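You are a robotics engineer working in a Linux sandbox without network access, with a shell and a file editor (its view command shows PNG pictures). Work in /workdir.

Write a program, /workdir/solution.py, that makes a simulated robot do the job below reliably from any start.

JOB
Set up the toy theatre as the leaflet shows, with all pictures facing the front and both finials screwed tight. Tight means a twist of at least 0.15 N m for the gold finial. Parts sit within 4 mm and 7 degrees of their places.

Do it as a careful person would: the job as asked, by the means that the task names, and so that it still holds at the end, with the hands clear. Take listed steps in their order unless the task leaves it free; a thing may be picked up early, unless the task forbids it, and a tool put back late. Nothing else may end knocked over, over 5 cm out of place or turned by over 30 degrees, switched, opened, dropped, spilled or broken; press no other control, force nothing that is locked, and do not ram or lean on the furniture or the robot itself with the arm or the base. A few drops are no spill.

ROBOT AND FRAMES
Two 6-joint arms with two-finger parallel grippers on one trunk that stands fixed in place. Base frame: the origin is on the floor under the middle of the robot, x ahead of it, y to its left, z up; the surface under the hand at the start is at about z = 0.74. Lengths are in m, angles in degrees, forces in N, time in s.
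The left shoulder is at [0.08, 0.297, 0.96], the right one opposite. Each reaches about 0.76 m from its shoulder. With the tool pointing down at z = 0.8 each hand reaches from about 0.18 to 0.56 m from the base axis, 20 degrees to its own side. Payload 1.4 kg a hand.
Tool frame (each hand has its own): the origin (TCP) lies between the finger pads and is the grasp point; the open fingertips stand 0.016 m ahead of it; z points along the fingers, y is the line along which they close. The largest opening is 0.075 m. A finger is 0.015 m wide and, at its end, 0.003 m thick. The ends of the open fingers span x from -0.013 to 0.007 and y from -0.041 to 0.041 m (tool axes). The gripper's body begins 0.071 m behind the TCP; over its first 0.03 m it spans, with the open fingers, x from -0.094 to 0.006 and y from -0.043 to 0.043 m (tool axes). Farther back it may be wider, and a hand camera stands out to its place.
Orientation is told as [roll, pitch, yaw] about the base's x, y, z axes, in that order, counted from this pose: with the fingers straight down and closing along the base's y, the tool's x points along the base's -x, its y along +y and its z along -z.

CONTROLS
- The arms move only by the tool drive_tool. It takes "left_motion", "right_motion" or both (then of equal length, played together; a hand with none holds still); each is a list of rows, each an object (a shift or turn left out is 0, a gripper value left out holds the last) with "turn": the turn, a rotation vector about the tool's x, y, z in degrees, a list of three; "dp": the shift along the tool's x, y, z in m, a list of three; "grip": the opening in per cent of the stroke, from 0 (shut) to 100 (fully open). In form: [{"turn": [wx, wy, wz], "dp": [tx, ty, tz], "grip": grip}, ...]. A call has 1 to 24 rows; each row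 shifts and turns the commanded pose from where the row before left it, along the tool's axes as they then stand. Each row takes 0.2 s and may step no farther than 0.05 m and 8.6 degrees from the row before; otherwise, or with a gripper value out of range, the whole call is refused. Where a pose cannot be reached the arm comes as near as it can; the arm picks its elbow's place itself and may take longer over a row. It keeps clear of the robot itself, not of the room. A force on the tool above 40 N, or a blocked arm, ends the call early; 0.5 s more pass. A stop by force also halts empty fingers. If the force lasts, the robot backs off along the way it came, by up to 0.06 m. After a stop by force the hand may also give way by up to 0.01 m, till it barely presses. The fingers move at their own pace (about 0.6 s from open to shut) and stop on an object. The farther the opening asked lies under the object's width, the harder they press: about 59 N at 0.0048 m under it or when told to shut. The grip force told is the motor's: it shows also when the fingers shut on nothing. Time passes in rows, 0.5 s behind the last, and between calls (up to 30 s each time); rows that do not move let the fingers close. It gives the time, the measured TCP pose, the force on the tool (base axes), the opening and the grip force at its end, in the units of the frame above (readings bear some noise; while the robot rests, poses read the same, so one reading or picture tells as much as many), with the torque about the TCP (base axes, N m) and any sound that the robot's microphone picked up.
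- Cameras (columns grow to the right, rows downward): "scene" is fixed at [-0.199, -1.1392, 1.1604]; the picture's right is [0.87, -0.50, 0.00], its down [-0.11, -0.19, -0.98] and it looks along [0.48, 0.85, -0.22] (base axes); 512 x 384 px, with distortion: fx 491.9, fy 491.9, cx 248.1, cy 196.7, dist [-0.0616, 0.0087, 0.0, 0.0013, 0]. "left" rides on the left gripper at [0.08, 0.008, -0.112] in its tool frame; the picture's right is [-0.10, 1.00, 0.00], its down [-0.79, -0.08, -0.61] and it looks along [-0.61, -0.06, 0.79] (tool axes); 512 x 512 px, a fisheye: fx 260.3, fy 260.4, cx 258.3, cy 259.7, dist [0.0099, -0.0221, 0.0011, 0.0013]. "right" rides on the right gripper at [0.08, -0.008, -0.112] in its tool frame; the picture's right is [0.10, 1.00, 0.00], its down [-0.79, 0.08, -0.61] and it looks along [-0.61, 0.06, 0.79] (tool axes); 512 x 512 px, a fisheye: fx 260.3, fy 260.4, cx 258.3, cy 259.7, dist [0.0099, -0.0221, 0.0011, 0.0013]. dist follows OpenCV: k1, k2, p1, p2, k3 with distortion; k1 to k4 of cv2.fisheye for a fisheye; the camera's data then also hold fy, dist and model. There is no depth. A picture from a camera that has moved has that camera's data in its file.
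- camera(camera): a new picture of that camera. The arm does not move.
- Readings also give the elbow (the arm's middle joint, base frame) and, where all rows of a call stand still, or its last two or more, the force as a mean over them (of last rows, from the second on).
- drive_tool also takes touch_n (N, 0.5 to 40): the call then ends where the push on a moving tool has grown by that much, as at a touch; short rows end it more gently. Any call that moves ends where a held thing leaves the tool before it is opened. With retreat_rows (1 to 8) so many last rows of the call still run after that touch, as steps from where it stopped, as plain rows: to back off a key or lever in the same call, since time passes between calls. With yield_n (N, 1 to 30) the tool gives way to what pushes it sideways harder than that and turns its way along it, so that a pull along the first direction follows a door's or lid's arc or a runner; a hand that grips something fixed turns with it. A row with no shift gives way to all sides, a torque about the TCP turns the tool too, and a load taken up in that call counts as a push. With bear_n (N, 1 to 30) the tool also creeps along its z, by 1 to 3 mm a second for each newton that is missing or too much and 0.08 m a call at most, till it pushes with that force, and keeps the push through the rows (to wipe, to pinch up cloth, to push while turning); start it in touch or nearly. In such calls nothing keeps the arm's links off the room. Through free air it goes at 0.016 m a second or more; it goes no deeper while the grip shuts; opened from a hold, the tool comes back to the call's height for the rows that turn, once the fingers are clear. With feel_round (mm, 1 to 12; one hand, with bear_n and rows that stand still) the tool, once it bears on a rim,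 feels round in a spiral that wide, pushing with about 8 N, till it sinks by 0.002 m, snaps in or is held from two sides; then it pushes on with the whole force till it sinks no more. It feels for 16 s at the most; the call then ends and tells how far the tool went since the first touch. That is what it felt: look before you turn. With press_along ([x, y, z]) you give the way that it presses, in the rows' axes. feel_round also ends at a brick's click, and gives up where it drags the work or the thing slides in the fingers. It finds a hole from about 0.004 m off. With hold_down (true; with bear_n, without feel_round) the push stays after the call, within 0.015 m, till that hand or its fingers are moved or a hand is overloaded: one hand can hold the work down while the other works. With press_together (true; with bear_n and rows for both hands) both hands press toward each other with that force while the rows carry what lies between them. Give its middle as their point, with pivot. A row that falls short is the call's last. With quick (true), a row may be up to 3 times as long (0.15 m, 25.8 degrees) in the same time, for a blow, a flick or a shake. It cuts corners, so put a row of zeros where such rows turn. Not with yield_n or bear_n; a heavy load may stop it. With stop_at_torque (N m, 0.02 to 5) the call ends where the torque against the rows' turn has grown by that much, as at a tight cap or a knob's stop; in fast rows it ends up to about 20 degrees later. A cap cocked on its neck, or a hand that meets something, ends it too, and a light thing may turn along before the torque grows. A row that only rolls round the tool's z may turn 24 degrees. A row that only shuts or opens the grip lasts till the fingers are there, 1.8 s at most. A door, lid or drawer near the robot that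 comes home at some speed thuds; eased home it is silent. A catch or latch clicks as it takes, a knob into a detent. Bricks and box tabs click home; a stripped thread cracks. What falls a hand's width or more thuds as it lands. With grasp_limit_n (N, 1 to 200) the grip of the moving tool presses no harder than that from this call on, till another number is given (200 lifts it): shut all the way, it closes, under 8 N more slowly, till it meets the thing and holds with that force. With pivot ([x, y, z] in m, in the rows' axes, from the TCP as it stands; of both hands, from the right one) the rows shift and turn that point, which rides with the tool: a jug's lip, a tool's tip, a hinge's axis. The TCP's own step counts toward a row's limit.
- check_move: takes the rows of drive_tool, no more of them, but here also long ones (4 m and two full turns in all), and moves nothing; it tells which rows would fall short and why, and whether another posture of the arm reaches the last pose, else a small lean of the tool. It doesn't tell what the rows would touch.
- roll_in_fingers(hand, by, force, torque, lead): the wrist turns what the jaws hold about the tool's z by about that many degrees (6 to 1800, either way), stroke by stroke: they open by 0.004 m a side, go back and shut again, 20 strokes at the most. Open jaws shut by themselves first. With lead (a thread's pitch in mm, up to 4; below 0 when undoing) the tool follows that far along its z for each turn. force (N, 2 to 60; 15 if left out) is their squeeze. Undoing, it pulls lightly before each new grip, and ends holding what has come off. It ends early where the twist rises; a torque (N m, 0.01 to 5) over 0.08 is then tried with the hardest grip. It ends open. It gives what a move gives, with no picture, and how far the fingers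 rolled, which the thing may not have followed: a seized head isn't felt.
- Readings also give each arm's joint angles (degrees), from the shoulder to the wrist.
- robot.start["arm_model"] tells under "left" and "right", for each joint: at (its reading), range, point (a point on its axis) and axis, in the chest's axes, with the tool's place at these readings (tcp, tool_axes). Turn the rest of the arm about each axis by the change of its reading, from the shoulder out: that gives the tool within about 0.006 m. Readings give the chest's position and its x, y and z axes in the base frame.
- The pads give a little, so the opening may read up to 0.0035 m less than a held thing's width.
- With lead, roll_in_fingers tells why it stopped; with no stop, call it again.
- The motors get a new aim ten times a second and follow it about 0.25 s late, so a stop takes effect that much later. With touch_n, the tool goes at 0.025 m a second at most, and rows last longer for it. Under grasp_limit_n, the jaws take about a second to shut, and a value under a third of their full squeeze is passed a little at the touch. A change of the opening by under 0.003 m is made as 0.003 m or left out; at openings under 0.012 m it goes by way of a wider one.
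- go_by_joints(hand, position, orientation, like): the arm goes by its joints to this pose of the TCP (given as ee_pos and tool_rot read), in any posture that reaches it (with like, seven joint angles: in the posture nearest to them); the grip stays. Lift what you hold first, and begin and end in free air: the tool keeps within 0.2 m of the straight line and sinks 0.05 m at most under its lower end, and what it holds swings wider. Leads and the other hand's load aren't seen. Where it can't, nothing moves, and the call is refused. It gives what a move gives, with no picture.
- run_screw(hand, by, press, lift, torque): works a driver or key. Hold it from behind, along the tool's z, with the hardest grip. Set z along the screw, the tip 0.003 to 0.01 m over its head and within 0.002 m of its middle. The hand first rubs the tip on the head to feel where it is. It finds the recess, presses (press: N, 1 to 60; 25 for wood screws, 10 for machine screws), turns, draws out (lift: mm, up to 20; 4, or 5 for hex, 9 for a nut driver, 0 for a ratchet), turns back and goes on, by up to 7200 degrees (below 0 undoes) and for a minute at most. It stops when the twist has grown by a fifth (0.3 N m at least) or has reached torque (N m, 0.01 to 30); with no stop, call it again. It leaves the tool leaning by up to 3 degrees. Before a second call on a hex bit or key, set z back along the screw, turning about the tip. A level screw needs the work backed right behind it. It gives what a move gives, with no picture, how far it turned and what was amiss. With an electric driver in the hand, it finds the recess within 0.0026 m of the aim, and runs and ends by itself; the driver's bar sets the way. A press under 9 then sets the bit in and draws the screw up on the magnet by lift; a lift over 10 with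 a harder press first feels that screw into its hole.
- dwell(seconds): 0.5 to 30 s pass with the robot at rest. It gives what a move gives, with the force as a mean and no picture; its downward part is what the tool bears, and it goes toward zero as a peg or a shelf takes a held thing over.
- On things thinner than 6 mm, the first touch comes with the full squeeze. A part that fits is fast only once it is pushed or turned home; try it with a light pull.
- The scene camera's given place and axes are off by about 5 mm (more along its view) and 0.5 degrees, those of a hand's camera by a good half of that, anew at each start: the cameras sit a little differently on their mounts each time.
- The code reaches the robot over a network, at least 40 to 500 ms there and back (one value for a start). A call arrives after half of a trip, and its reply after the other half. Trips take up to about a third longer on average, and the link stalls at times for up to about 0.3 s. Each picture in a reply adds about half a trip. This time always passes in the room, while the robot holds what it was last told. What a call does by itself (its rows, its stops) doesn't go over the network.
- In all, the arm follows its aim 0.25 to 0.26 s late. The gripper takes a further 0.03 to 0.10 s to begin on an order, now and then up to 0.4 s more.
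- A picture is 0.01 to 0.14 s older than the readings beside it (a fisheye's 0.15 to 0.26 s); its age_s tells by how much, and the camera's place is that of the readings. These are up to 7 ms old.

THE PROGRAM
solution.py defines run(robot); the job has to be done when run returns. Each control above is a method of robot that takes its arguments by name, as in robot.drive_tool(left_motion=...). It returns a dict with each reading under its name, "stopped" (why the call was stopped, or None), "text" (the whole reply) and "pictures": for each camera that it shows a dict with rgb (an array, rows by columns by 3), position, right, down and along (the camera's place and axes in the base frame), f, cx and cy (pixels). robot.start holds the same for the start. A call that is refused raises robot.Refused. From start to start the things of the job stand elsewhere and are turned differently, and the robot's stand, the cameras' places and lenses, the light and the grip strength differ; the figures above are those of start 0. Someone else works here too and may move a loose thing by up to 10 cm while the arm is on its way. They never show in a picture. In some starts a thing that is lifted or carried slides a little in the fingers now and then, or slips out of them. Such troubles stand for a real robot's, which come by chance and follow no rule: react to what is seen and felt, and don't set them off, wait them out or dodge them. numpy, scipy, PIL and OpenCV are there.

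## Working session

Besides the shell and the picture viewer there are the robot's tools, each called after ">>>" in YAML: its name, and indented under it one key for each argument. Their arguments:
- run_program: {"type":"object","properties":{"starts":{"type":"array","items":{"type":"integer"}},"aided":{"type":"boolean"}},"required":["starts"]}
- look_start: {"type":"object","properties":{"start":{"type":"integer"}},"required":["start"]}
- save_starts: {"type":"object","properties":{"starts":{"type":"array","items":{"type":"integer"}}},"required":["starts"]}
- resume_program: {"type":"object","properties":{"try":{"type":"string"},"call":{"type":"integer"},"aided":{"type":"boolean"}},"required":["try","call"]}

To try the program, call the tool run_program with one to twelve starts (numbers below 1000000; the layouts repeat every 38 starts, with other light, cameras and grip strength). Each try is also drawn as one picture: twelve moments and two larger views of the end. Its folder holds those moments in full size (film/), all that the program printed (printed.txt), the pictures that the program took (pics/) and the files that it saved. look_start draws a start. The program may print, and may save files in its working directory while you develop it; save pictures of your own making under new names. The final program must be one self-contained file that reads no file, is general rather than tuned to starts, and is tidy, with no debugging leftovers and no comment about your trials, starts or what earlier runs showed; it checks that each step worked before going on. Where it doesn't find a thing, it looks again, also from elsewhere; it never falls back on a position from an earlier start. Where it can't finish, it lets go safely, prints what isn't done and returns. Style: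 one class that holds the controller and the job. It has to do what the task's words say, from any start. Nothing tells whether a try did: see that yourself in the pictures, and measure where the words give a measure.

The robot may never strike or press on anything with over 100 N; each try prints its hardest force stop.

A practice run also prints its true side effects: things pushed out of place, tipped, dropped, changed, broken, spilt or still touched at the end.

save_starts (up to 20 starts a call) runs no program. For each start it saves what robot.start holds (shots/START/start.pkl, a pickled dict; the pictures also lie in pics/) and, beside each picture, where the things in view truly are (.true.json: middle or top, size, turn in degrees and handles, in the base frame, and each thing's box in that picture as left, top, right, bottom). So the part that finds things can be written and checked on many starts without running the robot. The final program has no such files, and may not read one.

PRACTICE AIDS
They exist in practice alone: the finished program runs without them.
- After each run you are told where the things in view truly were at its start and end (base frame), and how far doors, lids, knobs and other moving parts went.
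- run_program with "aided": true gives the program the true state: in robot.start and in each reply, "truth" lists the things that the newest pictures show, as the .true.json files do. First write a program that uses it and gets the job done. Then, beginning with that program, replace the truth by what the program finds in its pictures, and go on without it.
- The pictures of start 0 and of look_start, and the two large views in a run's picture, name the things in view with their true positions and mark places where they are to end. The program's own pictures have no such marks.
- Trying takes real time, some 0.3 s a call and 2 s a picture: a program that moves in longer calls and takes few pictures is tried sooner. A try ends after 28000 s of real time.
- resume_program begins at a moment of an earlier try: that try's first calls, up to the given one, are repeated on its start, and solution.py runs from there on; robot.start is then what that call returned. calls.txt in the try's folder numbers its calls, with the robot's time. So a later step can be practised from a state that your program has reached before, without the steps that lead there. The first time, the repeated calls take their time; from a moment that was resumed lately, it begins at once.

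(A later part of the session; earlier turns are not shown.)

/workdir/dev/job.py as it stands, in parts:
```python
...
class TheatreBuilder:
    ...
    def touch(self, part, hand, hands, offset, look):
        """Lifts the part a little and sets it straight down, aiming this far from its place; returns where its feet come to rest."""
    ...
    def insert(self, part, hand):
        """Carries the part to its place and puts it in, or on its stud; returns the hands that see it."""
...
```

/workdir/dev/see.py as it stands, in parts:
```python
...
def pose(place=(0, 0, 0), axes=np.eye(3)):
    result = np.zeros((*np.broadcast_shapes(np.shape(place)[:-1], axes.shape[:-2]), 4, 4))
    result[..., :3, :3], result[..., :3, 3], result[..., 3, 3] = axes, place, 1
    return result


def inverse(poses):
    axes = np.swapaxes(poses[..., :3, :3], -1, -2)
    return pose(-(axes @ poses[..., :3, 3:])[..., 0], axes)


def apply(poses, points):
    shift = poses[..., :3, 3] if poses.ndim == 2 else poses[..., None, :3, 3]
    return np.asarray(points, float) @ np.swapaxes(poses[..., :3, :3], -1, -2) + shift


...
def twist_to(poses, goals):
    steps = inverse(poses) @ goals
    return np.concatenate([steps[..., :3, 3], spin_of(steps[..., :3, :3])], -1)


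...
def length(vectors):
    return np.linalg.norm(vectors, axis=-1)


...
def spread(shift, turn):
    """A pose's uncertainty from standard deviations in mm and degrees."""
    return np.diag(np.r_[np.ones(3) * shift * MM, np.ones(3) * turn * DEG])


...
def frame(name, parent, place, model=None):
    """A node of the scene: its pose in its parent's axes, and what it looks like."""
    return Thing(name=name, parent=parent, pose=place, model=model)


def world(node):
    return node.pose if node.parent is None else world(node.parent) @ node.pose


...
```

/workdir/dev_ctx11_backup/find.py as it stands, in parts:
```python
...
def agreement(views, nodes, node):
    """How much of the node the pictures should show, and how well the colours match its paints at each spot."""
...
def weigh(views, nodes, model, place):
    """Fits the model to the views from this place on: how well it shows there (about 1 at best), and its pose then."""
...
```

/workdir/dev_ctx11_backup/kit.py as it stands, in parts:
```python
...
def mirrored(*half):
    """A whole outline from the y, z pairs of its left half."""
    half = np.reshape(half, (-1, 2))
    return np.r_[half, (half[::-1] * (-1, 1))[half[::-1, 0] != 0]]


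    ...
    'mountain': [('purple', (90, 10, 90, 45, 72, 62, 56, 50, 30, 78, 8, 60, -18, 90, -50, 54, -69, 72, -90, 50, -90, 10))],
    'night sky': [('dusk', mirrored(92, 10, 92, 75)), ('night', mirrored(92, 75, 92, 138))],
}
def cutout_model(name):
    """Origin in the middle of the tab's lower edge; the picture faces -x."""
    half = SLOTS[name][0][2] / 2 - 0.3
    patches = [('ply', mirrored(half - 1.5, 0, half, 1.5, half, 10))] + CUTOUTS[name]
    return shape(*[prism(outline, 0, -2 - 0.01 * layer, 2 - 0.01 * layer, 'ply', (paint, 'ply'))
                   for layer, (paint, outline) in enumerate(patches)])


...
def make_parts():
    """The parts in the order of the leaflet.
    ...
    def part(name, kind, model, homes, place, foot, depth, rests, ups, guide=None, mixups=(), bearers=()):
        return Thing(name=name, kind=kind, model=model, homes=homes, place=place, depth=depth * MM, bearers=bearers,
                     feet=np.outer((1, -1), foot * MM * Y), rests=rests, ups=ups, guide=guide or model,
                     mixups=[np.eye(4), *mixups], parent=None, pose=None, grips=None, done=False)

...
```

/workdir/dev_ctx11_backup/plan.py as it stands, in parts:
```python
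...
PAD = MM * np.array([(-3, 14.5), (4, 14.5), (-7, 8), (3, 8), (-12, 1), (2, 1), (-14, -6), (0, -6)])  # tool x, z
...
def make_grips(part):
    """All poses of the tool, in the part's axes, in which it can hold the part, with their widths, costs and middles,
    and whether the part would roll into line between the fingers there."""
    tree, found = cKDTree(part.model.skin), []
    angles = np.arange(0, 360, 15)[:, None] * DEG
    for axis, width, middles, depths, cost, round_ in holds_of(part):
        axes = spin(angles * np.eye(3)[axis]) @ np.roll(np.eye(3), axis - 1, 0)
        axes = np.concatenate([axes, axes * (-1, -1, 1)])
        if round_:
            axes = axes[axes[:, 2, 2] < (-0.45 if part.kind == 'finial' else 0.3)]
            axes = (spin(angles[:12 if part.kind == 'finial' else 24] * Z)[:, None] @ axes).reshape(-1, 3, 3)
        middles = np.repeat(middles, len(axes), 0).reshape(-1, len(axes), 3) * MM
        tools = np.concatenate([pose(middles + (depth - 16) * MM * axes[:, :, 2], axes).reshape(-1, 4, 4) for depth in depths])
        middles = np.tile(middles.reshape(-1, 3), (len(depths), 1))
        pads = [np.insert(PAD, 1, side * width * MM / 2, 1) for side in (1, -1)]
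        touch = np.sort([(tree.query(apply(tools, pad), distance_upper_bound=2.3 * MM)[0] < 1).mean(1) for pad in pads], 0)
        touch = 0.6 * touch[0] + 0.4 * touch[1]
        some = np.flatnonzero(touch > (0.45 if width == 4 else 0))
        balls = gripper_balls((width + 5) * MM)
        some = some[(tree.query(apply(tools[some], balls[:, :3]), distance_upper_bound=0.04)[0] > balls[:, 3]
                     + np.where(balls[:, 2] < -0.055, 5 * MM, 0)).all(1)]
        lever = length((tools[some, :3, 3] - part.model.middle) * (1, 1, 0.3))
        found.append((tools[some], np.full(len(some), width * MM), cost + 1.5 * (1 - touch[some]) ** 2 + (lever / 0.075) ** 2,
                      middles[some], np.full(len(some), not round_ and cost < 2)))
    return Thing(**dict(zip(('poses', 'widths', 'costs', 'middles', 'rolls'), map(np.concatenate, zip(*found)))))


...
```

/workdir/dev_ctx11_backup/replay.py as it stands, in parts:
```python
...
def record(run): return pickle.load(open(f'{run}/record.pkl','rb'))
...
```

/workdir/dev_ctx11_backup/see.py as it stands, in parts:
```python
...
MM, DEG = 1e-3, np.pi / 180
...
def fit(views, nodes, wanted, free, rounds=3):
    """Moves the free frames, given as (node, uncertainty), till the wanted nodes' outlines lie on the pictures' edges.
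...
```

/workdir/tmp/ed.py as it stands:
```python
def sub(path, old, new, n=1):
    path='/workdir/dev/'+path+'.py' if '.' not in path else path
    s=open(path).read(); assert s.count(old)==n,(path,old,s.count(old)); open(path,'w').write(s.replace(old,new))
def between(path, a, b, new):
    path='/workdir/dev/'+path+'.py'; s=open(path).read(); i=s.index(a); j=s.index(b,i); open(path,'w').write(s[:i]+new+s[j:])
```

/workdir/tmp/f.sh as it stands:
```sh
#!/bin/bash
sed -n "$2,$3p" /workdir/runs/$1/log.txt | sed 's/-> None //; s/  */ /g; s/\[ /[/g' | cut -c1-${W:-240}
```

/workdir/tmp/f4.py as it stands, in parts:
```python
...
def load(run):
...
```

View /workdir/tmp/a.png

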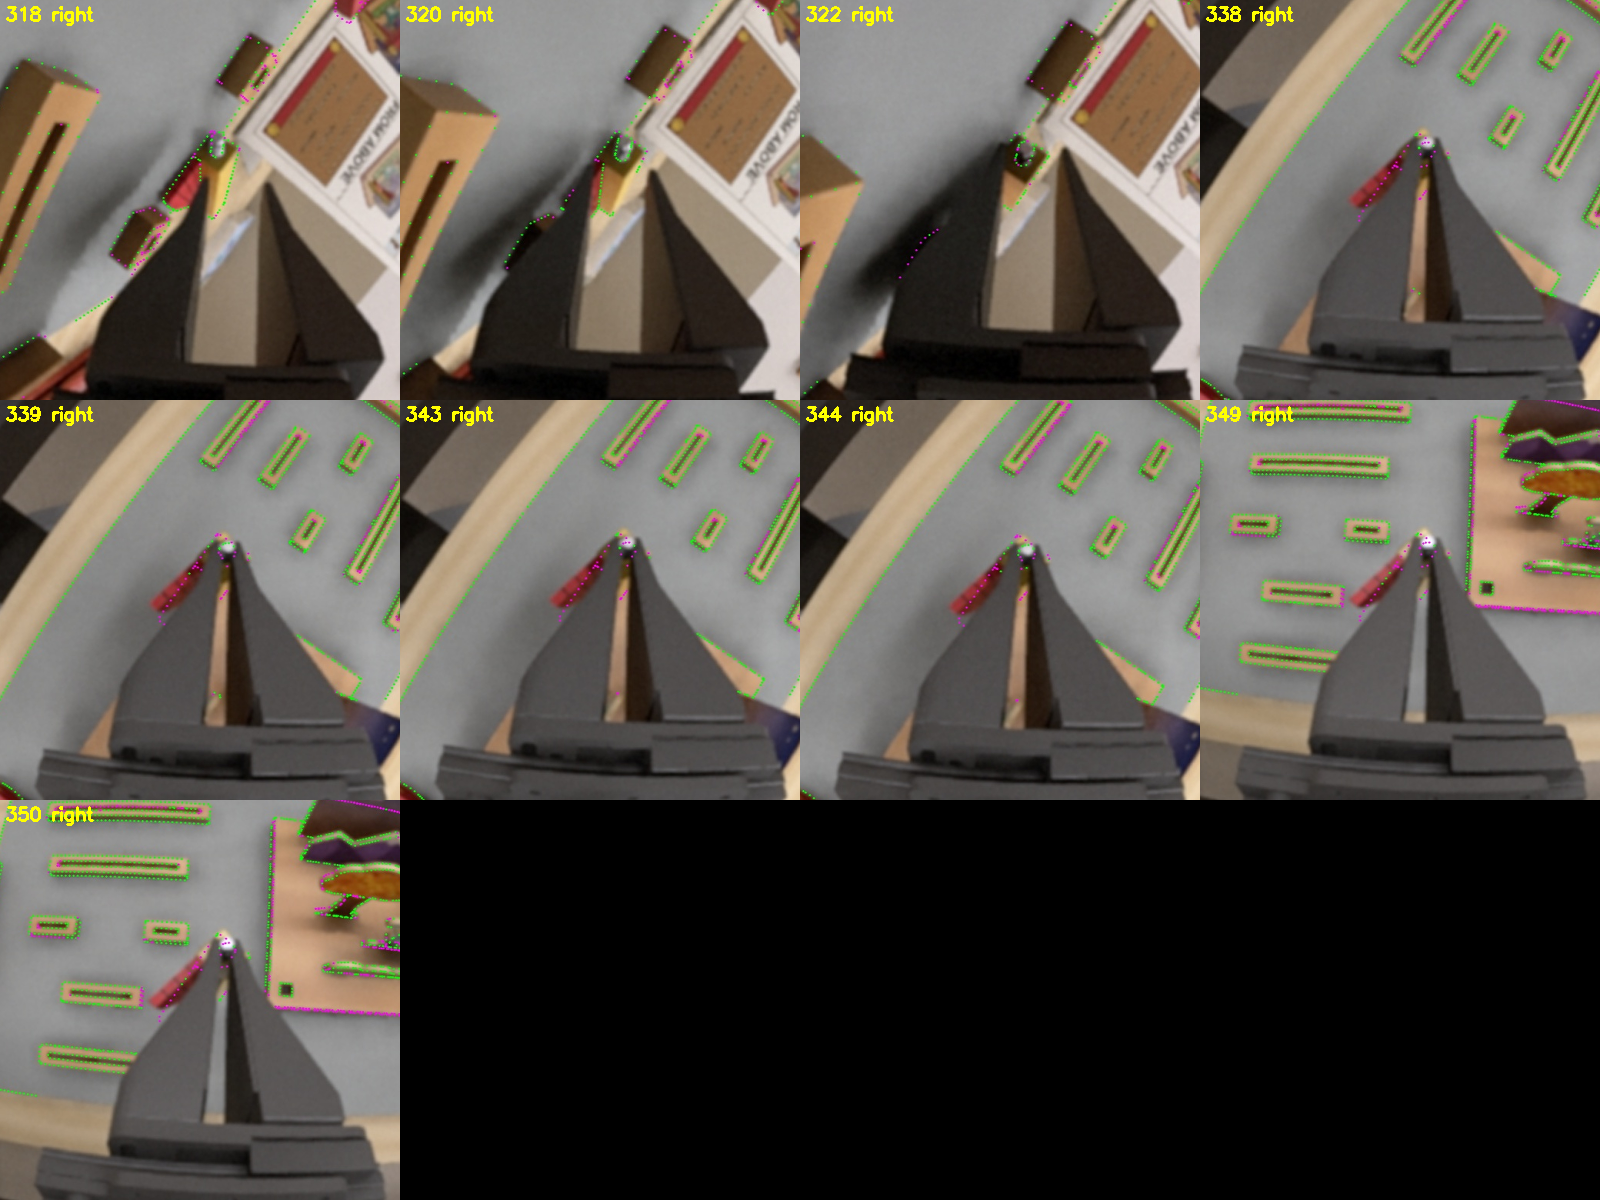

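```bash
cd /workdir && grep -H 'plan night sky\|plan mountain' runs/03[2-5]_*/log.txt | sed 's/runs\///; s/\/log.txt: *//' | awk '{printf "%s | ", $0; if (NR%3==0) print ""}'; echo; W=170 tmp/f.sh 035_start91 $(grep -n 'checkpoint 195' runs/035_start91/log.txt | cut -d: -f1) $(( $(grep -n 'checkpoint 205' runs/035_start91/log.txt | cut -d: -f1) + 1 )); cat tmp/v3.py
```

```text
032_start40#193 plan mountain 4.1 l4 2s | 032_start40#224 plan night sky inf 0s | 032_start40#224 plan night sky inf 0s | 
032_start40#224 plan night sky inf 0s | 032_start40#224 plan night sky inf 0s | 032_start40#224 plan night sky inf 0s | 
032_start40#224 plan night sky inf 0s | 032_start40#224 plan night sky 3.8 l4 1s | 032_start40#224 plan night sky 1.4 l4 1s | 
032_start40#224 plan night sky 0.7 l4 1s | 032_start40#224 plan night sky 5.6 r4 0s | 032_start40#224 plan night sky 4.1 r4 0s | 
032_start40#224 plan night sky 3.3 r4 0s | 032_start40#264 plan night sky 1.6 l4 1s | 032_start55#182 plan mountain 2.1 l4 2s | 
032_start55#216 plan night sky 2.9 r4 1s | 032_start61#171 plan mountain 1.3 l4 3s | 032_start61#205 plan night sky 0.8 l4 1s | 
032_start66#167 plan mountain 1.3 l4 2s | 032_start66#197 plan night sky 1.3 l4 1s | 034_start104#175 plan mountain 1.3 l4 3s | 
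034_start104#206 plan night sky 1.3 l4 1s | 034_start78#172 plan mountain 4.5 l4 3s | 034_start78#213 plan night sky inf 0s | 
034_start78#213 plan night sky inf 0s | 034_start78#213 plan night sky inf 0s | 034_start78#213 plan night sky inf 0s | 
034_start78#213 plan night sky inf 0s | 034_start78#213 plan night sky inf 0s | 034_start78#213 plan night sky 3.6 l4 1s | 
034_start78#213 plan night sky 1.4 l4 1s | 034_start78#213 plan night sky 0.8 l4 1s | 034_start78#213 plan night sky 5.9 r4 0s | 
034_start78#213 plan night sky 4.2 r4 1s | 034_start78#213 plan night sky 3.4 r4 0s | 034_start78#251 plan night sky 1.5 l4 1s | 
034_start80#175 plan mountain 3.5 l4 2s | 034_start80#205 plan night sky 7.6 r4 l4 0s | 034_start80#205 plan night sky 7.6 r4 l4 0s | 
034_start80#205 plan night sky 7.6 r4 l4 0s | 034_start80#205 plan night sky 7.6 r4 l4 0s | 034_start80#205 plan night sky 7.6 r4 l4 0s | 
034_start80#205 plan night sky 7.9 r4 l4 0s | 034_start80#205 plan night sky 2.0 l4 0s | 034_start80#205 plan night sky 1.3 l4 1s | 
034_start80#205 plan night sky 1.1 l4 1s | 034_start80#205 plan night sky 3.9 r4 0s | 034_start80#205 plan night sky 3.1 r4 1s | 
034_start80#205 plan night sky 2.5 r4 1s | 034_start80#260 plan night sky 1.3 l4 1s | 034_start88#269 plan mountain 2.9 l4 2s | 
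034_start88#283 plan mountain 5.5 l4 r4 1s | 034_start88#323 plan night sky inf 0s | 034_start88#323 plan night sky inf 0s | 
034_start88#323 plan night sky inf 0s | 034_start88#323 plan night sky inf 0s | 034_start88#323 plan night sky inf 0s | 
034_start88#323 plan night sky inf 0s | 034_start88#323 plan night sky 3.1 l4 1s | 034_start88#323 plan night sky 1.2 l4 1s | 
034_start88#323 plan night sky 0.7 l4 1s | 034_start88#323 plan night sky inf 0s | 034_start88#323 plan night sky 7.0 r4 l4 1s | 
034_start88#323 plan night sky 4.9 r4 l4 1s | 034_start88#361 plan night sky 1.4 l4 1s | 035_start109#157 plan mountain 1.4 l4 3s | 
035_start109#191 plan night sky 1.9 l4 1s | 035_start112#255 plan mountain 2.2 l4 4s | 035_start112#292 plan night sky inf 0s | 
035_start112#292 plan night sky inf 0s | 035_start112#292 plan night sky inf 0s | 035_start112#292 plan night sky inf 1s | 
035_start112#292 plan night sky inf 0s | 035_start112#292 plan night sky inf 0s | 035_start112#292 plan night sky 2.2 l4 1s | 
035_start112#292 plan night sky 0.9 l4 2s | 035_start112#292 plan night sky inf 0s | 035_start112#292 plan night sky inf 1s | 
035_start112#292 plan night sky 5.2 r4 l4 1s | 035_start112#292 plan night sky inf 1s | 035_start112#329 plan night sky 0.9 l4 2s | 
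035_start113#204 plan mountain 2.0 l4 7s | 035_start113#234 plan night sky 4.4 r4 1s | 035_start81#173 plan mountain 4.4 l4 r4 2s | 
035_start81#233 plan night sky inf 0s | 035_start81#233 plan night sky inf 0s | 035_start81#233 plan night sky inf 0s | 
035_start81#233 plan night sky inf 0s | 035_start81#233 plan night sky inf 0s | 035_start81#233 plan night sky inf 0s | 
035_start81#233 plan night sky 2.8 l4 0s | 035_start81#233 plan night sky 1.6 l4 0s | 035_start81#233 plan night sky 1.1 l4 1s | 
035_start81#233 plan night sky 4.2 r4 0s | 035_start81#233 plan night sky 3.2 r4 0s | 035_start81#233 plan night sky 2.7 r4 0s | 
035_start81#288 plan night sky 1.7 l4 1s | 035_start82#204 plan mountain 2.7 l4 4s | 035_start82#240 plan night sky 2.7 r4 1s | 
035_start86#160 plan mountain 1.7 l4 3s | 035_start86#207 plan night sky 6.1 r4 l4 1s | 035_start86#207 plan night sky 5.5 r4 1s | 
035_start86#207 plan night sky 6.1 r4 l4 1s | 035_start86#207 plan night sky 6.1 r4 l4 1s | 035_start86#207 plan night sky 6.1 r4 l4 1s | 
035_start86#207 plan night sky 6.1 r4 l4 1s | 035_start86#207 plan night sky 1.7 l4 1s | 035_start86#207 plan night sky 0.8 l4 2s | 
035_start86#207 plan night sky 0.5 l4 2s | 035_start86#207 plan night sky 4.5 r4 l4 6s | 035_start86#207 plan night sky 3.5 r4 1s | 
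035_start86#207 plan night sky 2.7 r4 2s | 035_start86#244 plan night sky 0.8 l4 2s | 035_start91#158 plan mountain 2.2 l4 3s | 
035_start91#195 plan night sky 4.3 r4 1s | 035_start95#173 plan mountain 4.0 l4 2s | 035_start95#204 plan night sky 7.1 r4 l4 0s | 
035_start95#204 plan night sky 7.1 r4 l4 0s | 035_start95#204 plan night sky 7.1 r4 l4 0s | 035_start95#204 plan night sky 7.1 r4 l4 0s | 
035_start95#204 plan night sky 7.1 r4 l4 0s | 035_start95#204 plan night sky 7.1 r4 l4 0s | 035_start95#204 plan night sky 2.0 l4 0s | 
035_start95#204 plan night sky 1.3 l4 1s | 035_start95#204 plan night sky 1.1 l4 1s | 035_start95#204 plan night sky 3.9 r4 1s | 
035_start95#204 plan night sky 3.1 r4 1s | 035_start95#204 plan night sky 2.6 r4 1s | 035_start95#238 plan night sky 2.1 l4 1s | 

== checkpoint 195 night sky t=382.9
#195 > install night sky
 #195 plan night sky 4.3 r4 1s
 #195 > take night sky thing
 #196 < set_opening right 0.018 3.6s F[-1.1 -0.2 -0.7] w17.8
 #196 > park left
 #197 < travel left [270. 360. 970.] -> True 2.7s F[0.1 -1.3 -0.8] w13.3 err[2.7 -1.9 0.6 -0.5 -0.5 -0.1]
 #197 < park -> True 2.7s 
 #198 < travel right [564.6 102.2 916.4] -> True 2.1s F[-7.5 -4.6 0.8] w17.8 err[0.9 -0.2 1.9 -0.3 -0.1 -0.3]
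 #199 align ok 0.1s [(728, 0.8)] {'stage': (0, 0.0), 'night sky': (60, 0.93)} r[1.7 -0.6 -1. 0.2 0.1 0.3] pt[0. 0. -0. 0. 0. 0.1]
 seen 0.83 col 0.71 sh 0.93
 #200 < move right [564.9 116.3 902.3] 1.3s F[-1.8 -2.9 0. ] w17.8 err[0.7 -0.9 0.2 -0.1 0.2 -0.2]
 #201 align ok 0.1s [(784, 0.78)] {'stage': (0, 0.0), 'night sky': (80, 0.85)} r[0.8 0.1 -0.1 -0. 0. 0.1] pt[-0. 0. 0. -0. 0. -0.1]
 seen 0.84 col 0.64 sh 0.94
 #202 < move right [565. 138. 881.3] 1.6s F[-2.4 -0.6 1.1] w17.8 err[-0.1 0. -0.4 -0.1 0.3 -0.1]
 #203 align ok 0.1s [(769, 0.83)] {'stage': (0, 0.0), 'night sky': (96, 0.93)} r[0.4 -0.2 -0.2 0. 0. 0.1] pt[0. -0. 0.1 -0.1 0. -0. ]
 seen 0.89 col 0.56 sh 0.93
 #204 < set_opening right 0 2.2s F[0.1 0.3 -0.4] w3.2
 #204 < take 16.6s 
 #205 drive_tool ! stopped in row 8 (right hand): the held thing left the tool; the commanded pose is now the measured one ['stopped in row 8 (right hand): the held thing
#205 !! move: stopped in row 8 (right hand): the held thing left the tool; the commanded pose is now the measured one
== checkpoint 205 RECOVER t=404.4
#206 < move left [272.4 358.2 1000.6] 4.4s F[-0.6 0.1 -2. ] w13.3 err[0.4 0.4 0.8 -0.1 -0.3 -0.1]
import sys,pickle; sys.path.insert(0,'/workdir/dev')
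from off import *
import __main__; __main__.Thing=Thing
for n in (217,232):
    parts,views,nodes=pickle.load(open(f'runs/035_start91/views_{n}.pkl','rb'))
    sky=[p for p in parts if p.name=='night sky'][0]
    nodes=[x for x in nodes if x is not sky]; board=nodes[0]
    place=board.pose@sky.homes[0]
    trial = frame('trial', None, place, sky.model)
    for shift, turn, rounds in ((6, 8, 3), (2, 4, 2)):
        result = fit(views, nodes + [trial], [trial], [(trial, spread_about(trial, shift, turn))], rounds)
        print(n,result.count['trial'], result.share['trial'], twist_to(place,trial.pose)*np.r_[[1e3]*3,[57.3]*3])
    seen,col=agreement(views,nodes+[trial],trial); print(seen,col.mean(), weigh(views,nodes,sky.model,place)[0])
    for v in views:
        trial.pose=place; r=fit([v], nodes + [trial], [trial], [(trial, spread_about(trial, 1, 3))], 3); s,c=agreement([v],nodes+[trial],trial); print('  ',r.count['trial'],round(r.share['trial'],2),round(s,2),c.mean().round(2), twist_to(place,trial.pose)*np.r_[[1e3]*3,[57.3]*3])
```

```bash
cd /workdir && cat > tmp/w3.py <<'EOF'
import sys,pickle,glob; sys.path.insert(0,'/workdir/dev')
from job import *
np.set_printoptions(precision=1,suppress=True,linewidth=200)
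P={p.name:p for p in make_parts()}
for name in sys.argv[1].split(','):
  p=P[name]; tree=cKDTree(p.model.skin); print(name,len(p.model.skin))
  for run in sorted(glob.glob('runs/03[2-9]_*')+glob.glob('runs/04*_*')):
    try: L=pickle.load(open(run+'/record.pkl','rb'))[0]
    except Exception: continue
    ls=[l for l in L if l['held']==name]
    if not ls:
        ls=[l for l in L if l['n']==203 and '91' in run and name=='night sky']
    if not ls: continue
    g=[inverse(l['poses'][name])@l['tool'] for l in ls if l['hand']==ls[0]['hand']]
    t=np.mean([(tree.query(apply(g[0],np.insert(PAD,1,s*2*MM,1)))[0]<2.3*MM).mean() for s in (1,-1)])
    print(run[5:],ls[0]['hand'],'tcp',g[0][1:3,3]*1e3,'z',g[0][:3,2].round(2),'touch %.2f'%t,'slide',(twist_to(g[0],g[-1])*np.r_[[1e3]*3,[57.3]*3])[[0,2,4]])
EOF
python tmp/w3.py "night sky,mountain"
```

```text
night sky 8155
032_start40 left tcp [ 29.7 129.9] z [ 0.  -0.3 -1. ] touch 1.00 slide [-0.1  0.6  0.3]
032_start55 right tcp [-26.2 137.8] z [ 0.   1.  -0.2] touch 0.62 slide [ 2.5 -3.8 -1.3]
032_start61 left tcp [ 31.3 128.6] z [-0.  -0.5 -0.9] touch 0.81 slide [0.6 0.  0.1]
032_start66 left tcp [ 32.7 130.3] z [ 0.  -0.5 -0.9] touch 0.88 slide [ 0.1 -0.4  0. ]
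034_start104 left tcp [ 31.1 128.8] z [-0.  -0.5 -0.9] touch 0.88 slide [-0.2  0.3 -0.2]
034_start78 left tcp [ -3.4 137.1] z [ 0.  -0.7 -0.7] touch 0.62 slide [-0.2  0.6 -0.1]
034_start80 left tcp [ 32.  126.9] z [-0.  -0.7 -0.7] touch 0.88 slide [-0.1  0.1 -0.2]
034_start88 left tcp [ -2.5 136.5] z [-0.  -0.7 -0.7] touch 0.62 slide [0.5 0.1 0.1]
035_start109 left tcp [ 30.3 128.9] z [-0.  -0.3 -1. ] touch 1.00 slide [-0.4  0.6  0.7]
035_start112 left tcp [ 31.1 128.5] z [-0.  -0.5 -0.9] touch 0.88 slide [ 0.4 -0.5 -0.1]
035_start113 right tcp [-78.3 132.8] z [-0.   1.  -0.3] touch 0.75 slide [-0.8 -0.6 -0.4]
035_start81 left tcp [ -2.6 135.3] z [ 0.  -0.9 -0.5] touch 0.75 slide [ 0.9 -1.5 -0.5]
035_start82 right tcp [-26.2 137. ] z [-0.   0.9 -0.5] touch 0.75 slide [ 1.2 -1.6 -2.3]
035_start86 left tcp [ 30.8 128.2] z [ 0.  -0.5 -0.9] touch 0.88 slide [ 0.6 -0.3 -0.1]
035_start91 right tcp [-77.4 134.2] z [ 0.   1.  -0.3] touch 0.75 slide [0. 0. 0.]
035_start95 left tcp [ 16.6 135.2] z [-0.  -0.9 -0.5] touch 0.75 slide [-0.3  0.6  0. ]
mountain 3860
032_start40 left tcp [74.8 49.4] z [-0.  -0.5 -0.9] touch 0.88 slide [ 2.2 -0.9 -0.5]
032_start55 left tcp [31.9 74.1] z [ 0.  -0.7 -0.7] touch 0.62 slide [ 2.4 -0.7  0.2]
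032_start61 left tcp [30.2 74.3] z [ 0.  -0.3 -1. ] touch 0.62 slide [-0.1 -0.2  0. ]
032_start66 left tcp [30.1 75.5] z [ 0.  -0.3 -1. ] touch 0.56 slide [ 0.1 -0.6  0.1]
034_start104 left tcp [28.  78.1] z [-0.  -0.3 -1. ] touch 0.50 slide [-0.2  0.3 -0.3]
034_start78 left tcp [74.2 48.1] z [ 0.  -0.5 -0.9] touch 0.88 slide [-0.2 -1.5  4. ]
034_start80 left tcp [71.7 51.9] z [ 0.  -0.7 -0.7] touch 0.75 slide [-0.9  2.4  0.1]
034_start88 left tcp [23.3 64.2] z [-0.  -0.5 -0.9] touch 1.00 slide [ 0.1  0.7 -0.1]
035_start109 left tcp [31.6 74.9] z [ 0.  -0.5 -0.9] touch 0.62 slide [-1.4  0.4  0. ]
035_start112 left tcp [29.5 75.1] z [-0.  -0.3 -1. ] touch 0.62 slide [-0.2  0.9 -0.2]
035_start113 left tcp [-12.6  85.9] z [ 0.  -0.7 -0.7] touch 0.62 slide [-0.1  0.1  0. ]
035_start81 left tcp [-15.6  61.1] z [ 0.  -0.9 -0.5] touch 0.94 slide [0.2 0.2 0.2]
035_start82 left tcp [72.5 51.9] z [ 0.  -0.7 -0.7] touch 0.75 slide [ 1.1 -2.8  0.7]
035_start86 left tcp [30.9 73.4] z [ 0.  -0.5 -0.9] touch 0.62 slide [-0.5 -0.1  0.2]
035_start91 left tcp [-14.5  69. ] z [ 0.  -0.7 -0.7] touch 1.00 slide [-0.1  0.2 -0. ]
035_start95 left tcp [72.8 52.4] z [-0.  -0.7 -0.7] touch 0.75 slide [ 1.4 -0.4  0.3]
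```

```bash
cd /workdir && cat > tmp/e7.py <<'EOF'
from ed import *
sub('kit',"'night sky': [('dusk', mirrored(92, 10, 92, 75)), ('night', mirrored(92, 75, 92, 138))],","'night sky': [('dusk', mirrored(92, 10, 92, 138)), ('night', mirrored(92, 75, 92, 138))],")
sub('kit',"2 - 0.01 * layer, 'ply', (paint, 'ply'))","2 - 0.01 * layer, 'ply', (paint, 'ply'), paint != 'night')")
sub('plan',"""        lever = length((tools[some, :3, 3] - part.model.middle) * (1, 1, 0.3))
        found.append((tools[some], np.full(len(some), width * MM), cost + 1.5 * (1 - touch[some]) ** 2 + (lever / 0.075) ** 2,
""","""        strain = (length((tools[some, :3, 3] - part.model.middle) * (1, 1, 0.3)) / 0.075) ** 2 * max(1, len(part.model.skin) / 3200)
        found.append((tools[some], np.full(len(some), width * MM), cost + 1.5 * (1 - touch[some]) ** 2 + strain,
""")
EOF
PYTHONPATH=tmp python tmp/e7.py && cat > tmp/w4.py <<'EOF'
# scores of the cutouts at their known poses in the views of a search:  w4.py RUN/views_N.pkl ...
import sys,pickle; sys.path.insert(0,'/workdir/dev')
from off import *
import __main__; __main__.Thing=Thing
F={p.name:p for p in make_parts()}; print({n:len(p.model.skin) for n,p in F.items()})
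for f in sys.argv[1:]:
    parts,views,nodes=pickle.load(open('runs/'+f,'rb')); board=nodes[0]
    for n in nodes:
        if n.name in F: n.model=F[n.name].model
    out=[]
    for name,p in F.items():
        if p.kind!='cutout': continue
        n=next((x for x in nodes if x.name==name),None); rest=[x for x in nodes if x is not n]
        place=world(n) if n is not None else board.pose@p.homes[0]
        sc,pl=weigh(views,rest,p.model,place); t=frame('trial',None,pl,p.model); r=fit(views,rest+[t],[t],[(t,spread(0.3,0.3))],1); seen,col=agreement(views,rest+[t],t)
        out.append(f"{name[:4]} {sc:.2f} (n{r.count['trial']} sh{r.share['trial']:.2f} c{col.mean():.2f} s{seen:.1f})")
    print(f,len(views),*out,flush=True)
EOF
python tmp/w4.py 035_start91/views_217.pkl 035_start91/views_232.pkl 035_start91/views_009.pkl 035_start82/views_009.pkl 035_start81/views_009.pkl 035_start109/views_009.pkl 035_start95/views_009.pkl  035_start112/views_009.pkl 034_start88/views_181.pkl
```

```text
{'flower bank': 1432, 'creature': 2133, 'pine tree': 1012, 'oak tree': 1530, 'tower': 1464, 'mountain': 3860, 'night sky': 8375, 'left post': 2089, 'right post': 2096, 'arch': 4122, 'right finial': 502, 'left finial': 502}
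035_start91/views_217.pkl 4 flow 1.19 (n295 sh0.96 c0.43 s0.8) crea 0.98 (n462 sh0.76 c0.38 s0.9) pine 0.88 (n259 sh0.68 c0.40 s0.7) oak  1.15 (n331 sh0.85 c0.54 s0.9) towe 0.92 (n425 sh0.80 c0.22 s0.9) moun 0.87 (n402 sh0.76 c0.23 s0.8) nigh 0.90 (n459 sh0.67 c0.38 s0.9)
035_start91/views_232.pkl 11 flow 1.14 (n901 sh0.93 c0.37 s0.8) crea 0.95 (n1220 sh0.74 c0.36 s0.9) pine 0.97 (n618 sh0.75 c0.36 s0.8) oak  1.16 (n732 sh0.86 c0.52 s0.9) towe 0.91 (n744 sh0.79 c0.22 s0.8) moun 0.86 (n874 sh0.70 c0.27 s0.8) nigh 0.83 (n1299 sh0.60 c0.38 s0.9)
035_start91/views_009.pkl 3 flow 0.00 (n0 sh0.00 c0.00 s0.0) crea 0.00 (n0 sh0.00 c0.00 s0.0) pine 0.00 (n0 sh0.00 c0.00 s0.0) oak  0.00 (n0 sh0.00 c0.00 s0.0) towe 1.02 (n295 sh0.77 c0.46 s0.9) moun 0.00 (n0 sh0.00 c0.00 s0.0) nigh 0.00 (n0 sh0.00 c0.00 s0.0)
035_start82/views_009.pkl 3 flow 0.00 (n0 sh0.00 c0.00 s0.0) crea 0.00 (n0 sh0.00 c0.00 s0.0) pine 0.00 (n0 sh0.00 c0.00 s0.0) oak  0.00 (n0 sh0.00 c0.00 s0.0) towe 1.13 (n296 sh0.77 c0.62 s0.9) moun 0.00 (n0 sh0.00 c0.00 s0.0) nigh 0.00 (n0 sh0.00 c0.00 s0.0)
035_start81/views_009.pkl 3 flow 0.97 (n22 sh0.82 c0.62 s0.7) crea 1.16 (n52 sh0.87 c0.67 s0.9) pine 0.45 (n23 sh0.48 c0.33 s0.2) oak  0.00 (n0 sh0.00 c0.46 s0.1) towe 1.06 (n430 sh0.77 c0.52 s0.9) moun 0.34 (n31 sh0.39 c0.14 s0.4) nigh 0.55 (n30 sh0.63 c0.36 s0.3)
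035_start109/views_009.pkl 3 flow 0.00 (n0 sh0.00 c0.00 s0.0) crea 0.00 (n0 sh0.00 c0.00 s0.0) pine 0.00 (n0 sh0.00 c0.00 s0.0) oak  0.00 (n0 sh0.00 c0.00 s0.0) towe 1.07 (n202 sh0.83 c0.59 s0.9) moun 0.00 (n0 sh0.00 c0.00 s0.0) nigh 0.00 (n0 sh0.00 c0.00 s0.0)
035_start95/views_009.pkl 3 flow 0.93 (n27 sh0.78 c0.54 s0.7) crea 1.12 (n39 sh0.82 c0.72 s0.6) pine 0.49 (n28 sh0.43 c0.51 s0.2) oak  0.00 (n0 sh0.00 c0.00 s0.0) towe 1.03 (n414 sh0.72 c0.52 s0.8) moun 0.58 (n34 sh0.59 c0.17 s0.5) nigh 0.52 (n27 sh0.74 c0.20 s0.3)Traceback (most recent call last):
  File "/workdir/tmp/w4.py", line 7, in <module>
    parts,views,nodes=pickle.load(open('runs/'+f,'rb')); board=nodes[0]
                                  ~~~~^^^^^^^^^^^^^^^^
FileNotFoundError: [Errno 2] No such file or directory: 'runs/035_start112/views_009.pkl'
```

```bash
cd /workdir && grep -H '!!' runs/035_*/log.txt runs/034_start78/log.txt runs/034_start80/log.txt runs/032_start55/log.txt runs/032_start61/log.txt | sed 's/runs\///; s/\/log.txt: *//' | cut -c1-130; for r in 035_start112 035_start113 035_start86 035_start95 035_start81; do echo $r; grep 'locate' runs/$r/log.txt | cut -c1-260; done
```

```text
035_start109#327 !! insert: the right hand finds no free way
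035_start109#330 !! insert: the right hand finds no free way
035_start109#333 !! insert: the right hand finds no free way
035_start109#339 !! insert: the left post isn't seen where it should be
035_start109#344 !! insert: the left post isn't seen where it should be
035_start109#350 !! set_down: the left post isn't seen where it should be
035_start113#680 !! peck: the left finial doesn't go in
035_start82#18 !! take: the fingers missed the left post
035_start82#341 !! install: no hand can take the left post to its place
035_start82#352 !! install: no hand can take the left post to its place
035_start82#362 !! install: no hand can take the left post to its place
035_start82#372 !! install: no hand can take the left post to its place
035_start82#383 !! install: no hand can take the left post to its place
035_start91#205 !! move: stopped in row 8 (right hand): the held thing left the tool; the commanded pose is now the measured one
035_start91#232 !! install: the night sky isn't found
035_start91#253 !! install: the night sky isn't found
035_start91#275 !! install: the night sky isn't found
035_start91#297 !! install: the night sky isn't found
035_start112
  #8 locate 3 views 166s left post [  74.8 -242.9   66. ] right post [-197.9 -371.4  -13. ] arch [-155.8    6.3   -0.9] right finial [-120.3 -236.4   -3.5] left finial [-120.  -315.5   -2.7]
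        #102 locate 3 views 33s left post [  64.6 -241.4   66.9] right post [-198.9 -375.7  -12.2] arch [-185.5  -11.3   -1.5] right finial [-124.2 -328.9   -3.2] left finial [-129.5 -250.5   -3.1]
        #221 locate 3 views 36s left post [  19.4 -243.8   65.8] right post [ -98.6 -205.    -8.4] arch [-214.     4.2   -3.5] right finial [-177.  -314.9   -3.3] left finial [-176.7 -236.1   -3.1]
        #329 locate 3 views 66s left post [  -0.3 -239.8   64.7] right post [-122.3 -218.9   -8.4] arch [-266.4  -28.4   -2.1] right finial [-181.9 -339.8   -3.8] left finial [-195.4 -261.    -3. ]
035_start113
  #9 locate 3 views 168s left post MISSING right post [ 115.7 -258.7   -3.4] arch [ -24.9 -170.2   10.6] right finial [-111.7 -333.    -3.2] left finial [-111.5 -245.1   -2.7]
  #15 locate 6 views 1s left post MISSING
  #21 locate 9 views 23s left post [-37.3 -52.4  21.2]
035_start86
  #9 locate 3 views 157s left post [  74.4 -243.4   65.7] right post [-134.5 -371.    -6.8] arch [-168.9  -56.4   -3.6] right finial [-119.7 -235.4   -3.3] left finial [-127.9 -294.1   -2.7]
        #244 locate 3 views 50s left post [  56.7 -240.4   66.2] right post [-134.  -399.1   -6.9] arch [-212.7  -90.5   -2.2] right finial [-136.3 -320.1   -3.2] left finial [-138.4 -260.    -3.5]
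035_start95
  #9 locate 3 views 184s left post [  95.4 -419.6   -2.1] right post [  52.1 -278.5   -6.5] arch [ -24.8 -170.3   10.7] right finial [-139.2 -221.    -3.1] left finial [-152.8 -309.7   -2.5]
        #238 locate 3 views 59s left post [  95.9 -419.6   -2.8] right post [  44.5 -279.5   -6.7] arch [ -40.8 -177.8   10.3] right finial [-158.1 -327.8   -3.3] left finial [-151.  -237.9   -3.7]
035_start81
  #9 locate 3 views 132s left post [ 132.8 -312.3  -10.1] right post [ -33.8 -419.    -1.2] arch [-176.6 -123.9   -3.3] right finial [-120.1 -235.1   -2.1] left finial [-120.2 -313.3   -2.2]
        #288 locate 3 views 27s left post [ 121.6 -305.9  -10. ] right post [ -33.9 -418.9   -1.4] arch [-175.5  -58.4   -2. ] right finial [-138.9 -262.8   -3.3] left finial [-127.6 -341.8   -2.6]
```

```bash
cd /workdir && sed -n 815,1030p runs/035_start113/log.txt | grep 'seen\|!!\|peck\|sweep\|screw\|insert' | sed 's/^ *//' | cut -c1-110 | head -70
```

```text
#523 < screw -> None 441.9s 
seen 0.97 col 0.59 sh 0.92 miss [-0.2  0.2  0.8 -0.2  0.2  0.8] tilt [0.2 0.2 0.2]
seen 0.92 col 0.40 sh 0.81
seen 0.93 col 0.10 sh 0.71
#535 > insert left finial right
seen 0.92 col 0.49 sh 0.72 miss [ 2.  -4.2 38.9  2.  -4.2 38.9] tilt [-0.1 -0.3 -0.8]
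seen 0.88 col 0.37 sh 0.66 miss [ 2.8 -4.6 38.8  2.8 -4.6 38.8] tilt [-0.2 -0.4 -0.3]
#541 > peck left finial right [right,left]
seen 0.92 col 0.33 sh 0.63 miss [-1.7 -7.1 14.7 -1.7 -7.1 14.7] tilt [-0.2  0.2  0.3]
seen 0.88 col 0.34 sh 0.67 miss [-0.7 -6.5 10.2 -0.7 -6.5 10.2] tilt [ 0.4 -0.4  0.4]
seen 0.89 col 0.35 sh 0.71 miss [ 0.9 -1.4 13.3  0.9 -1.4 13.3] tilt [-0.1  0.   0. ]
seen 0.90 col 0.32 sh 0.70 miss [ 1.3 -0.2  9.2  1.3 -0.2  9.2] tilt [ 0.3 -0.4 -0. ]
seen 0.92 col 0.33 sh 0.67 miss [-2.  -1.3 13.1 -2.  -1.3 13.1] tilt [-0.2  0.1 -0. ]
seen 0.90 col 0.33 sh 0.73 miss [-2.   0.3  9.1 -2.   0.3  9.1] tilt [ 0.2 -0.1 -0. ]
seen 0.92 col 0.34 sh 0.67 miss [-1.6  0.3 12.1 -1.6  0.3 12.1] tilt [-0.4  0.3  0.3]
seen 0.92 col 0.33 sh 0.74 miss [-1.2  0.8  8.8 -1.2  0.8  8.8] tilt [ 0.3 -0.4  0.2]
seen 0.91 col 0.33 sh 0.65 miss [-2.1 -0.5 13.2 -2.1 -0.5 13.2] tilt [0.  0.2 0.1]
seen 0.90 col 0.35 sh 0.69 miss [-0.8  0.7  9.2 -0.8  0.7  9.2] tilt [ 0.3 -0.3 -0.1]
seen 0.89 col 0.34 sh 0.71 miss [-0.3 -1.  12.9 -0.3 -1.  12.9] tilt [-0.3  0.3  0.3]
seen 0.90 col 0.34 sh 0.71 miss [0.2 0.2 9.  0.2 0.2 9. ] tilt [ 0.5 -0.5 -0. ]
seen 0.90 col 0.35 sh 0.63 miss [-0.6 -1.3 13.9 -0.6 -1.3 13.9] tilt [-0.2  0.1  0.2]
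seen 0.94 col 0.33 sh 0.70 miss [ 0.2 -0.7  9.   0.2 -0.7  9. ] tilt [ 0.2 -0.2 -0. ]
seen 0.91 col 0.32 sh 0.69 miss [-0.  -1.4 13.4 -0.  -1.4 13.4] tilt [-0.2  0.2  0. ]
seen 0.89 col 0.35 sh 0.73 miss [1.1 0.5 9.1 1.1 0.5 9.1] tilt [ 0.1 -0.3 -0. ]
seen 0.91 col 0.35 sh 0.61 miss [-1.6 -2.  16.3 -1.6 -2.  16.3] tilt [-0.1  0.   0.2]
seen 0.91 col 0.33 sh 0.62 miss [-0.8  0.   9.3 -0.8  0.   9.3] tilt [ 0.4 -0.2  0.3]
seen 0.90 col 0.33 sh 0.65 miss [-1.1 -1.2 13.7 -1.1 -1.2 13.7] tilt [-0.2  0.4  0.1]
seen 0.89 col 0.34 sh 0.64 miss [ 0.4 -0.3  9.3  0.4 -0.3  9.3] tilt [ 0.2 -0.1 -0. ]
seen 0.89 col 0.36 sh 0.69 miss [ 0.  -1.1 11.2  0.  -1.1 11.2] tilt [-0.3  0.5  0. ]
seen 0.92 col 0.35 sh 0.72 miss [0.9 0.5 9.2 0.9 0.5 9.2] tilt [ 0.3 -0.4  0. ]
seen 0.93 col 0.35 sh 0.62 miss [-0.9 -1.5 15.  -0.9 -1.5 15. ] tilt [-0.2  0.1  0.3]
seen 0.90 col 0.30 sh 0.73 miss [-0.4 -0.7  9.1 -0.4 -0.7  9.1] tilt [ 0.3 -0.3  0.1]
seen 0.92 col 0.34 sh 0.63 miss [ 0.5 -0.9 15.   0.5 -0.9 15. ] tilt [-0.2  0.2 -0.1]
seen 0.92 col 0.33 sh 0.71 miss [1.3 0.1 9.2 1.3 0.1 9.2] tilt [ 0.  -0.  -0.1]
seen 0.92 col 0.34 sh 0.64 miss [-2.4 -1.4 14.1 -2.4 -1.4 14.1] tilt [-0.2  0.3 -0. ]
seen 0.92 col 0.34 sh 0.67 miss [-1.8 -1.2  9.1 -1.8 -1.2  9.1] tilt [ 0.  -0.2 -0. ]
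seen 0.90 col 0.35 sh 0.70 miss [-0.6  0.2 13.2 -0.6  0.2 13.2] tilt [-0.2  0.1  0.4]
seen 0.92 col 0.35 sh 0.69 miss [0.4 0.8 9.2 0.4 0.8 9.2] tilt [ 0.4 -0.4  0.1]
seen 0.89 col 0.34 sh 0.67 miss [ 0.3 -0.7 13.1  0.3 -0.7 13.1] tilt [-0.4  0.3 -0.3]
seen 0.92 col 0.34 sh 0.73 miss [1.3 0.8 9.2 1.3 0.8 9.2] tilt [ 0.4 -0.4 -0.2]
seen 0.92 col 0.32 sh 0.66 miss [-2.8 -1.8 13.4 -2.8 -1.8 13.4] tilt [-0.   0.3  0.4]
seen 0.92 col 0.34 sh 0.67 miss [ 1.7 -0.5  8.9  1.7 -0.5  8.9] tilt [ 0.6 -0.4  0.3]
seen 0.92 col 0.34 sh 0.68 miss [ 0.6 -1.7 13.9  0.6 -1.7 13.9] tilt [ 0.   0.  -0.2]
seen 0.93 col 0.33 sh 0.70 miss [1.1 0.7 9.3 1.1 0.7 9.3] tilt [ 0.3 -0.1 -0.2]
seen 0.90 col 0.34 sh 0.61 miss [-2.3 -0.2 15.1 -2.3 -0.2 15.1] tilt [-0.2 -0.1  0.3]
seen 0.93 col 0.34 sh 0.73 miss [-2.4  0.4  9.3 -2.4  0.4  9.3] tilt [ 0.4 -0.4  0.3]
seen 0.90 col 0.36 sh 0.64 miss [-2.6 -0.1 14.3 -2.6 -0.1 14.3] tilt [ 0.  -0.   0.4]
seen 0.90 col 0.34 sh 0.69 miss [-1.1 -0.3  9.4 -1.1 -0.3  9.4] tilt [ 0.7 -0.8  0.1]
seen 0.93 col 0.35 sh 0.67 miss [ 1.3  0.2 13.7  1.3  0.2 13.7] tilt [-0.1  0.4  0.2]
seen 0.89 col 0.36 sh 0.66 miss [1.9 1.7 9.2 1.9 1.7 9.2] tilt [ 0.3 -0.4 -0.2]
seen 0.91 col 0.36 sh 0.63 miss [-3.  -2.7 14.1 -3.  -2.7 14.1] tilt [-0.2  0.3  0.1]
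seen 0.91 col 0.33 sh 0.70 miss [-2.7 -2.6  9.3 -2.7 -2.6  9.3] tilt [ 0.  -0.1  0.3]
seen 0.92 col 0.34 sh 0.68 miss [ 0.9  0.1 14.6  0.9  0.1 14.6] tilt [-0.1  0.1  0.2]
seen 0.91 col 0.31 sh 0.67 miss [1.3 0.7 9.  1.3 0.7 9. ] tilt [ 0.3 -0.2  0.1]
#680 sweep 4 False J6 61 Tz -0.01 F [-1.9 -2.  -1.2] err [-1.5 -0.1 -0.1]
#680 !! peck: the left finial doesn't go in
#682 > insert left finial right
seen 0.90 col 0.51 sh 0.72 miss [ 1.3 -2.6 34.3  1.3 -2.6 34.3] tilt [-0.4  0.5  0.1]
seen 0.89 col 0.36 sh 0.65 miss [ 1.3 -4.2 35.2  1.3 -4.2 35.2] tilt [-0.4  0.5  0.1]
#687 > peck left finial right [right,left]
seen 0.88 col 0.36 sh 0.69 miss [-0.9 -7.3 15.  -0.9 -7.3 15. ] tilt [-0.4  0.3  0.1]
seen 0.87 col 0.34 sh 0.60 miss [-0.7 -7.  10.2 -0.7 -7.  10.2] tilt [ 0.2 -0.3 -0. ]
seen 0.91 col 0.37 sh 0.72 miss [ 2.1 -2.6 13.6  2.1 -2.6 13.6] tilt [-0.3  0.2 -0.2]
seen 0.92 col 0.33 sh 0.71 miss [0.3 0.5 7.4 0.3 0.5 7.4] tilt [ 0.  -0.3 -0.1]
#699 < peck -> None 31.6s 
#699 < insert -> [right,left] 43.6s 
#699 > screw left finial right [right,left]
#700 sweep 7 False J6 5 Tz 0.03 F [1.6 0.7 1.9] err [-0.3  1.   4.6]
#702 sweep 11 False J6 68 Tz -0.04 F [-3.4 -2.2 -1. ] err [-3.1 -0.8 -2.2]
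seen 0.95 col 0.29 sh 0.71 miss [-0.4  1.2  7.3 -0.4  1.2  7.3] tilt [ 0.  -0.3 -0.1]
```

```bash
cd /workdir && sed -n 784,1345p runs/035_start81/log.txt | grep '!!\|peck\|screw\|insert\|tighten\|install\|plan\|shelve' | sed 's/^ *//' | cut -c1-110 | head -40; cat tmp/u1.py | head -30
```

```text
#477 > install right finial
#477 plan right finial 2.0 r24 1s
#486 > insert right finial right
#492 > peck right finial right [right,left]
#528 < peck -> None 89.1s 
#528 < insert -> [right,left] 105.6s 
#528 > screw right finial right [right,left]
#981 > tighten right finial right array
#991 < tighten -> False 20.2s 
#1001 > tighten right finial right array
#1010 < tighten -> True 12.3s 
#1011 < screw -> None 1135.9s 
#1014 < install -> None 1259.6s 
# finial heights at pecks, relative to stage, post, arch
import sys,pickle,re; sys.path.insert(0,'/workdir/dev')
from off import *
import __main__; __main__.Thing=Thing
P={p.name:p for p in make_parts()}
for run in sys.argv[1:]:
    L,C=pickle.load(open(f'runs/{run}/record.pkl','rb')); byn={l['n']:l for l in L}
    t=open(f'runs/{run}/log.txt').read().split('\n'); name=None; out=[]; low=False
    for l in t:
        m=re.search(r'> (peck|screw) (\w+) finial',l)
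        if m:
            if m.group(1)=='peck': print(run,m.group(2)); k=0
            name=m.group(2); mode=m.group(1); cnt=0
        if '< screw' in l or '!!' in l: name=None
        if name and '< move' in l: low='0.002' in l
        m=re.search(r'#(\d+) align ok',l)
        if m and name and (low or mode=='screw'):
            cnt+=1
            if cnt>(5 if mode=='peck' else 1): continue
            Q=byn[int(m.group(1))]['poses']; S=inverse(Q['stage']); f=P[name+' finial']
            z=(S@Q[f.name])[:3,3]-f.place[:3,3]
            rel=[(S@Q[b.name]@inverse(b.place)@f.place)[:3,3]-f.place[:3,3] for b in f.bearers]
            print('  ',mode,m.group(1),'finial',z*1e3,'post',rel[0]*1e3,'arch',rel[1]*1e3)
```

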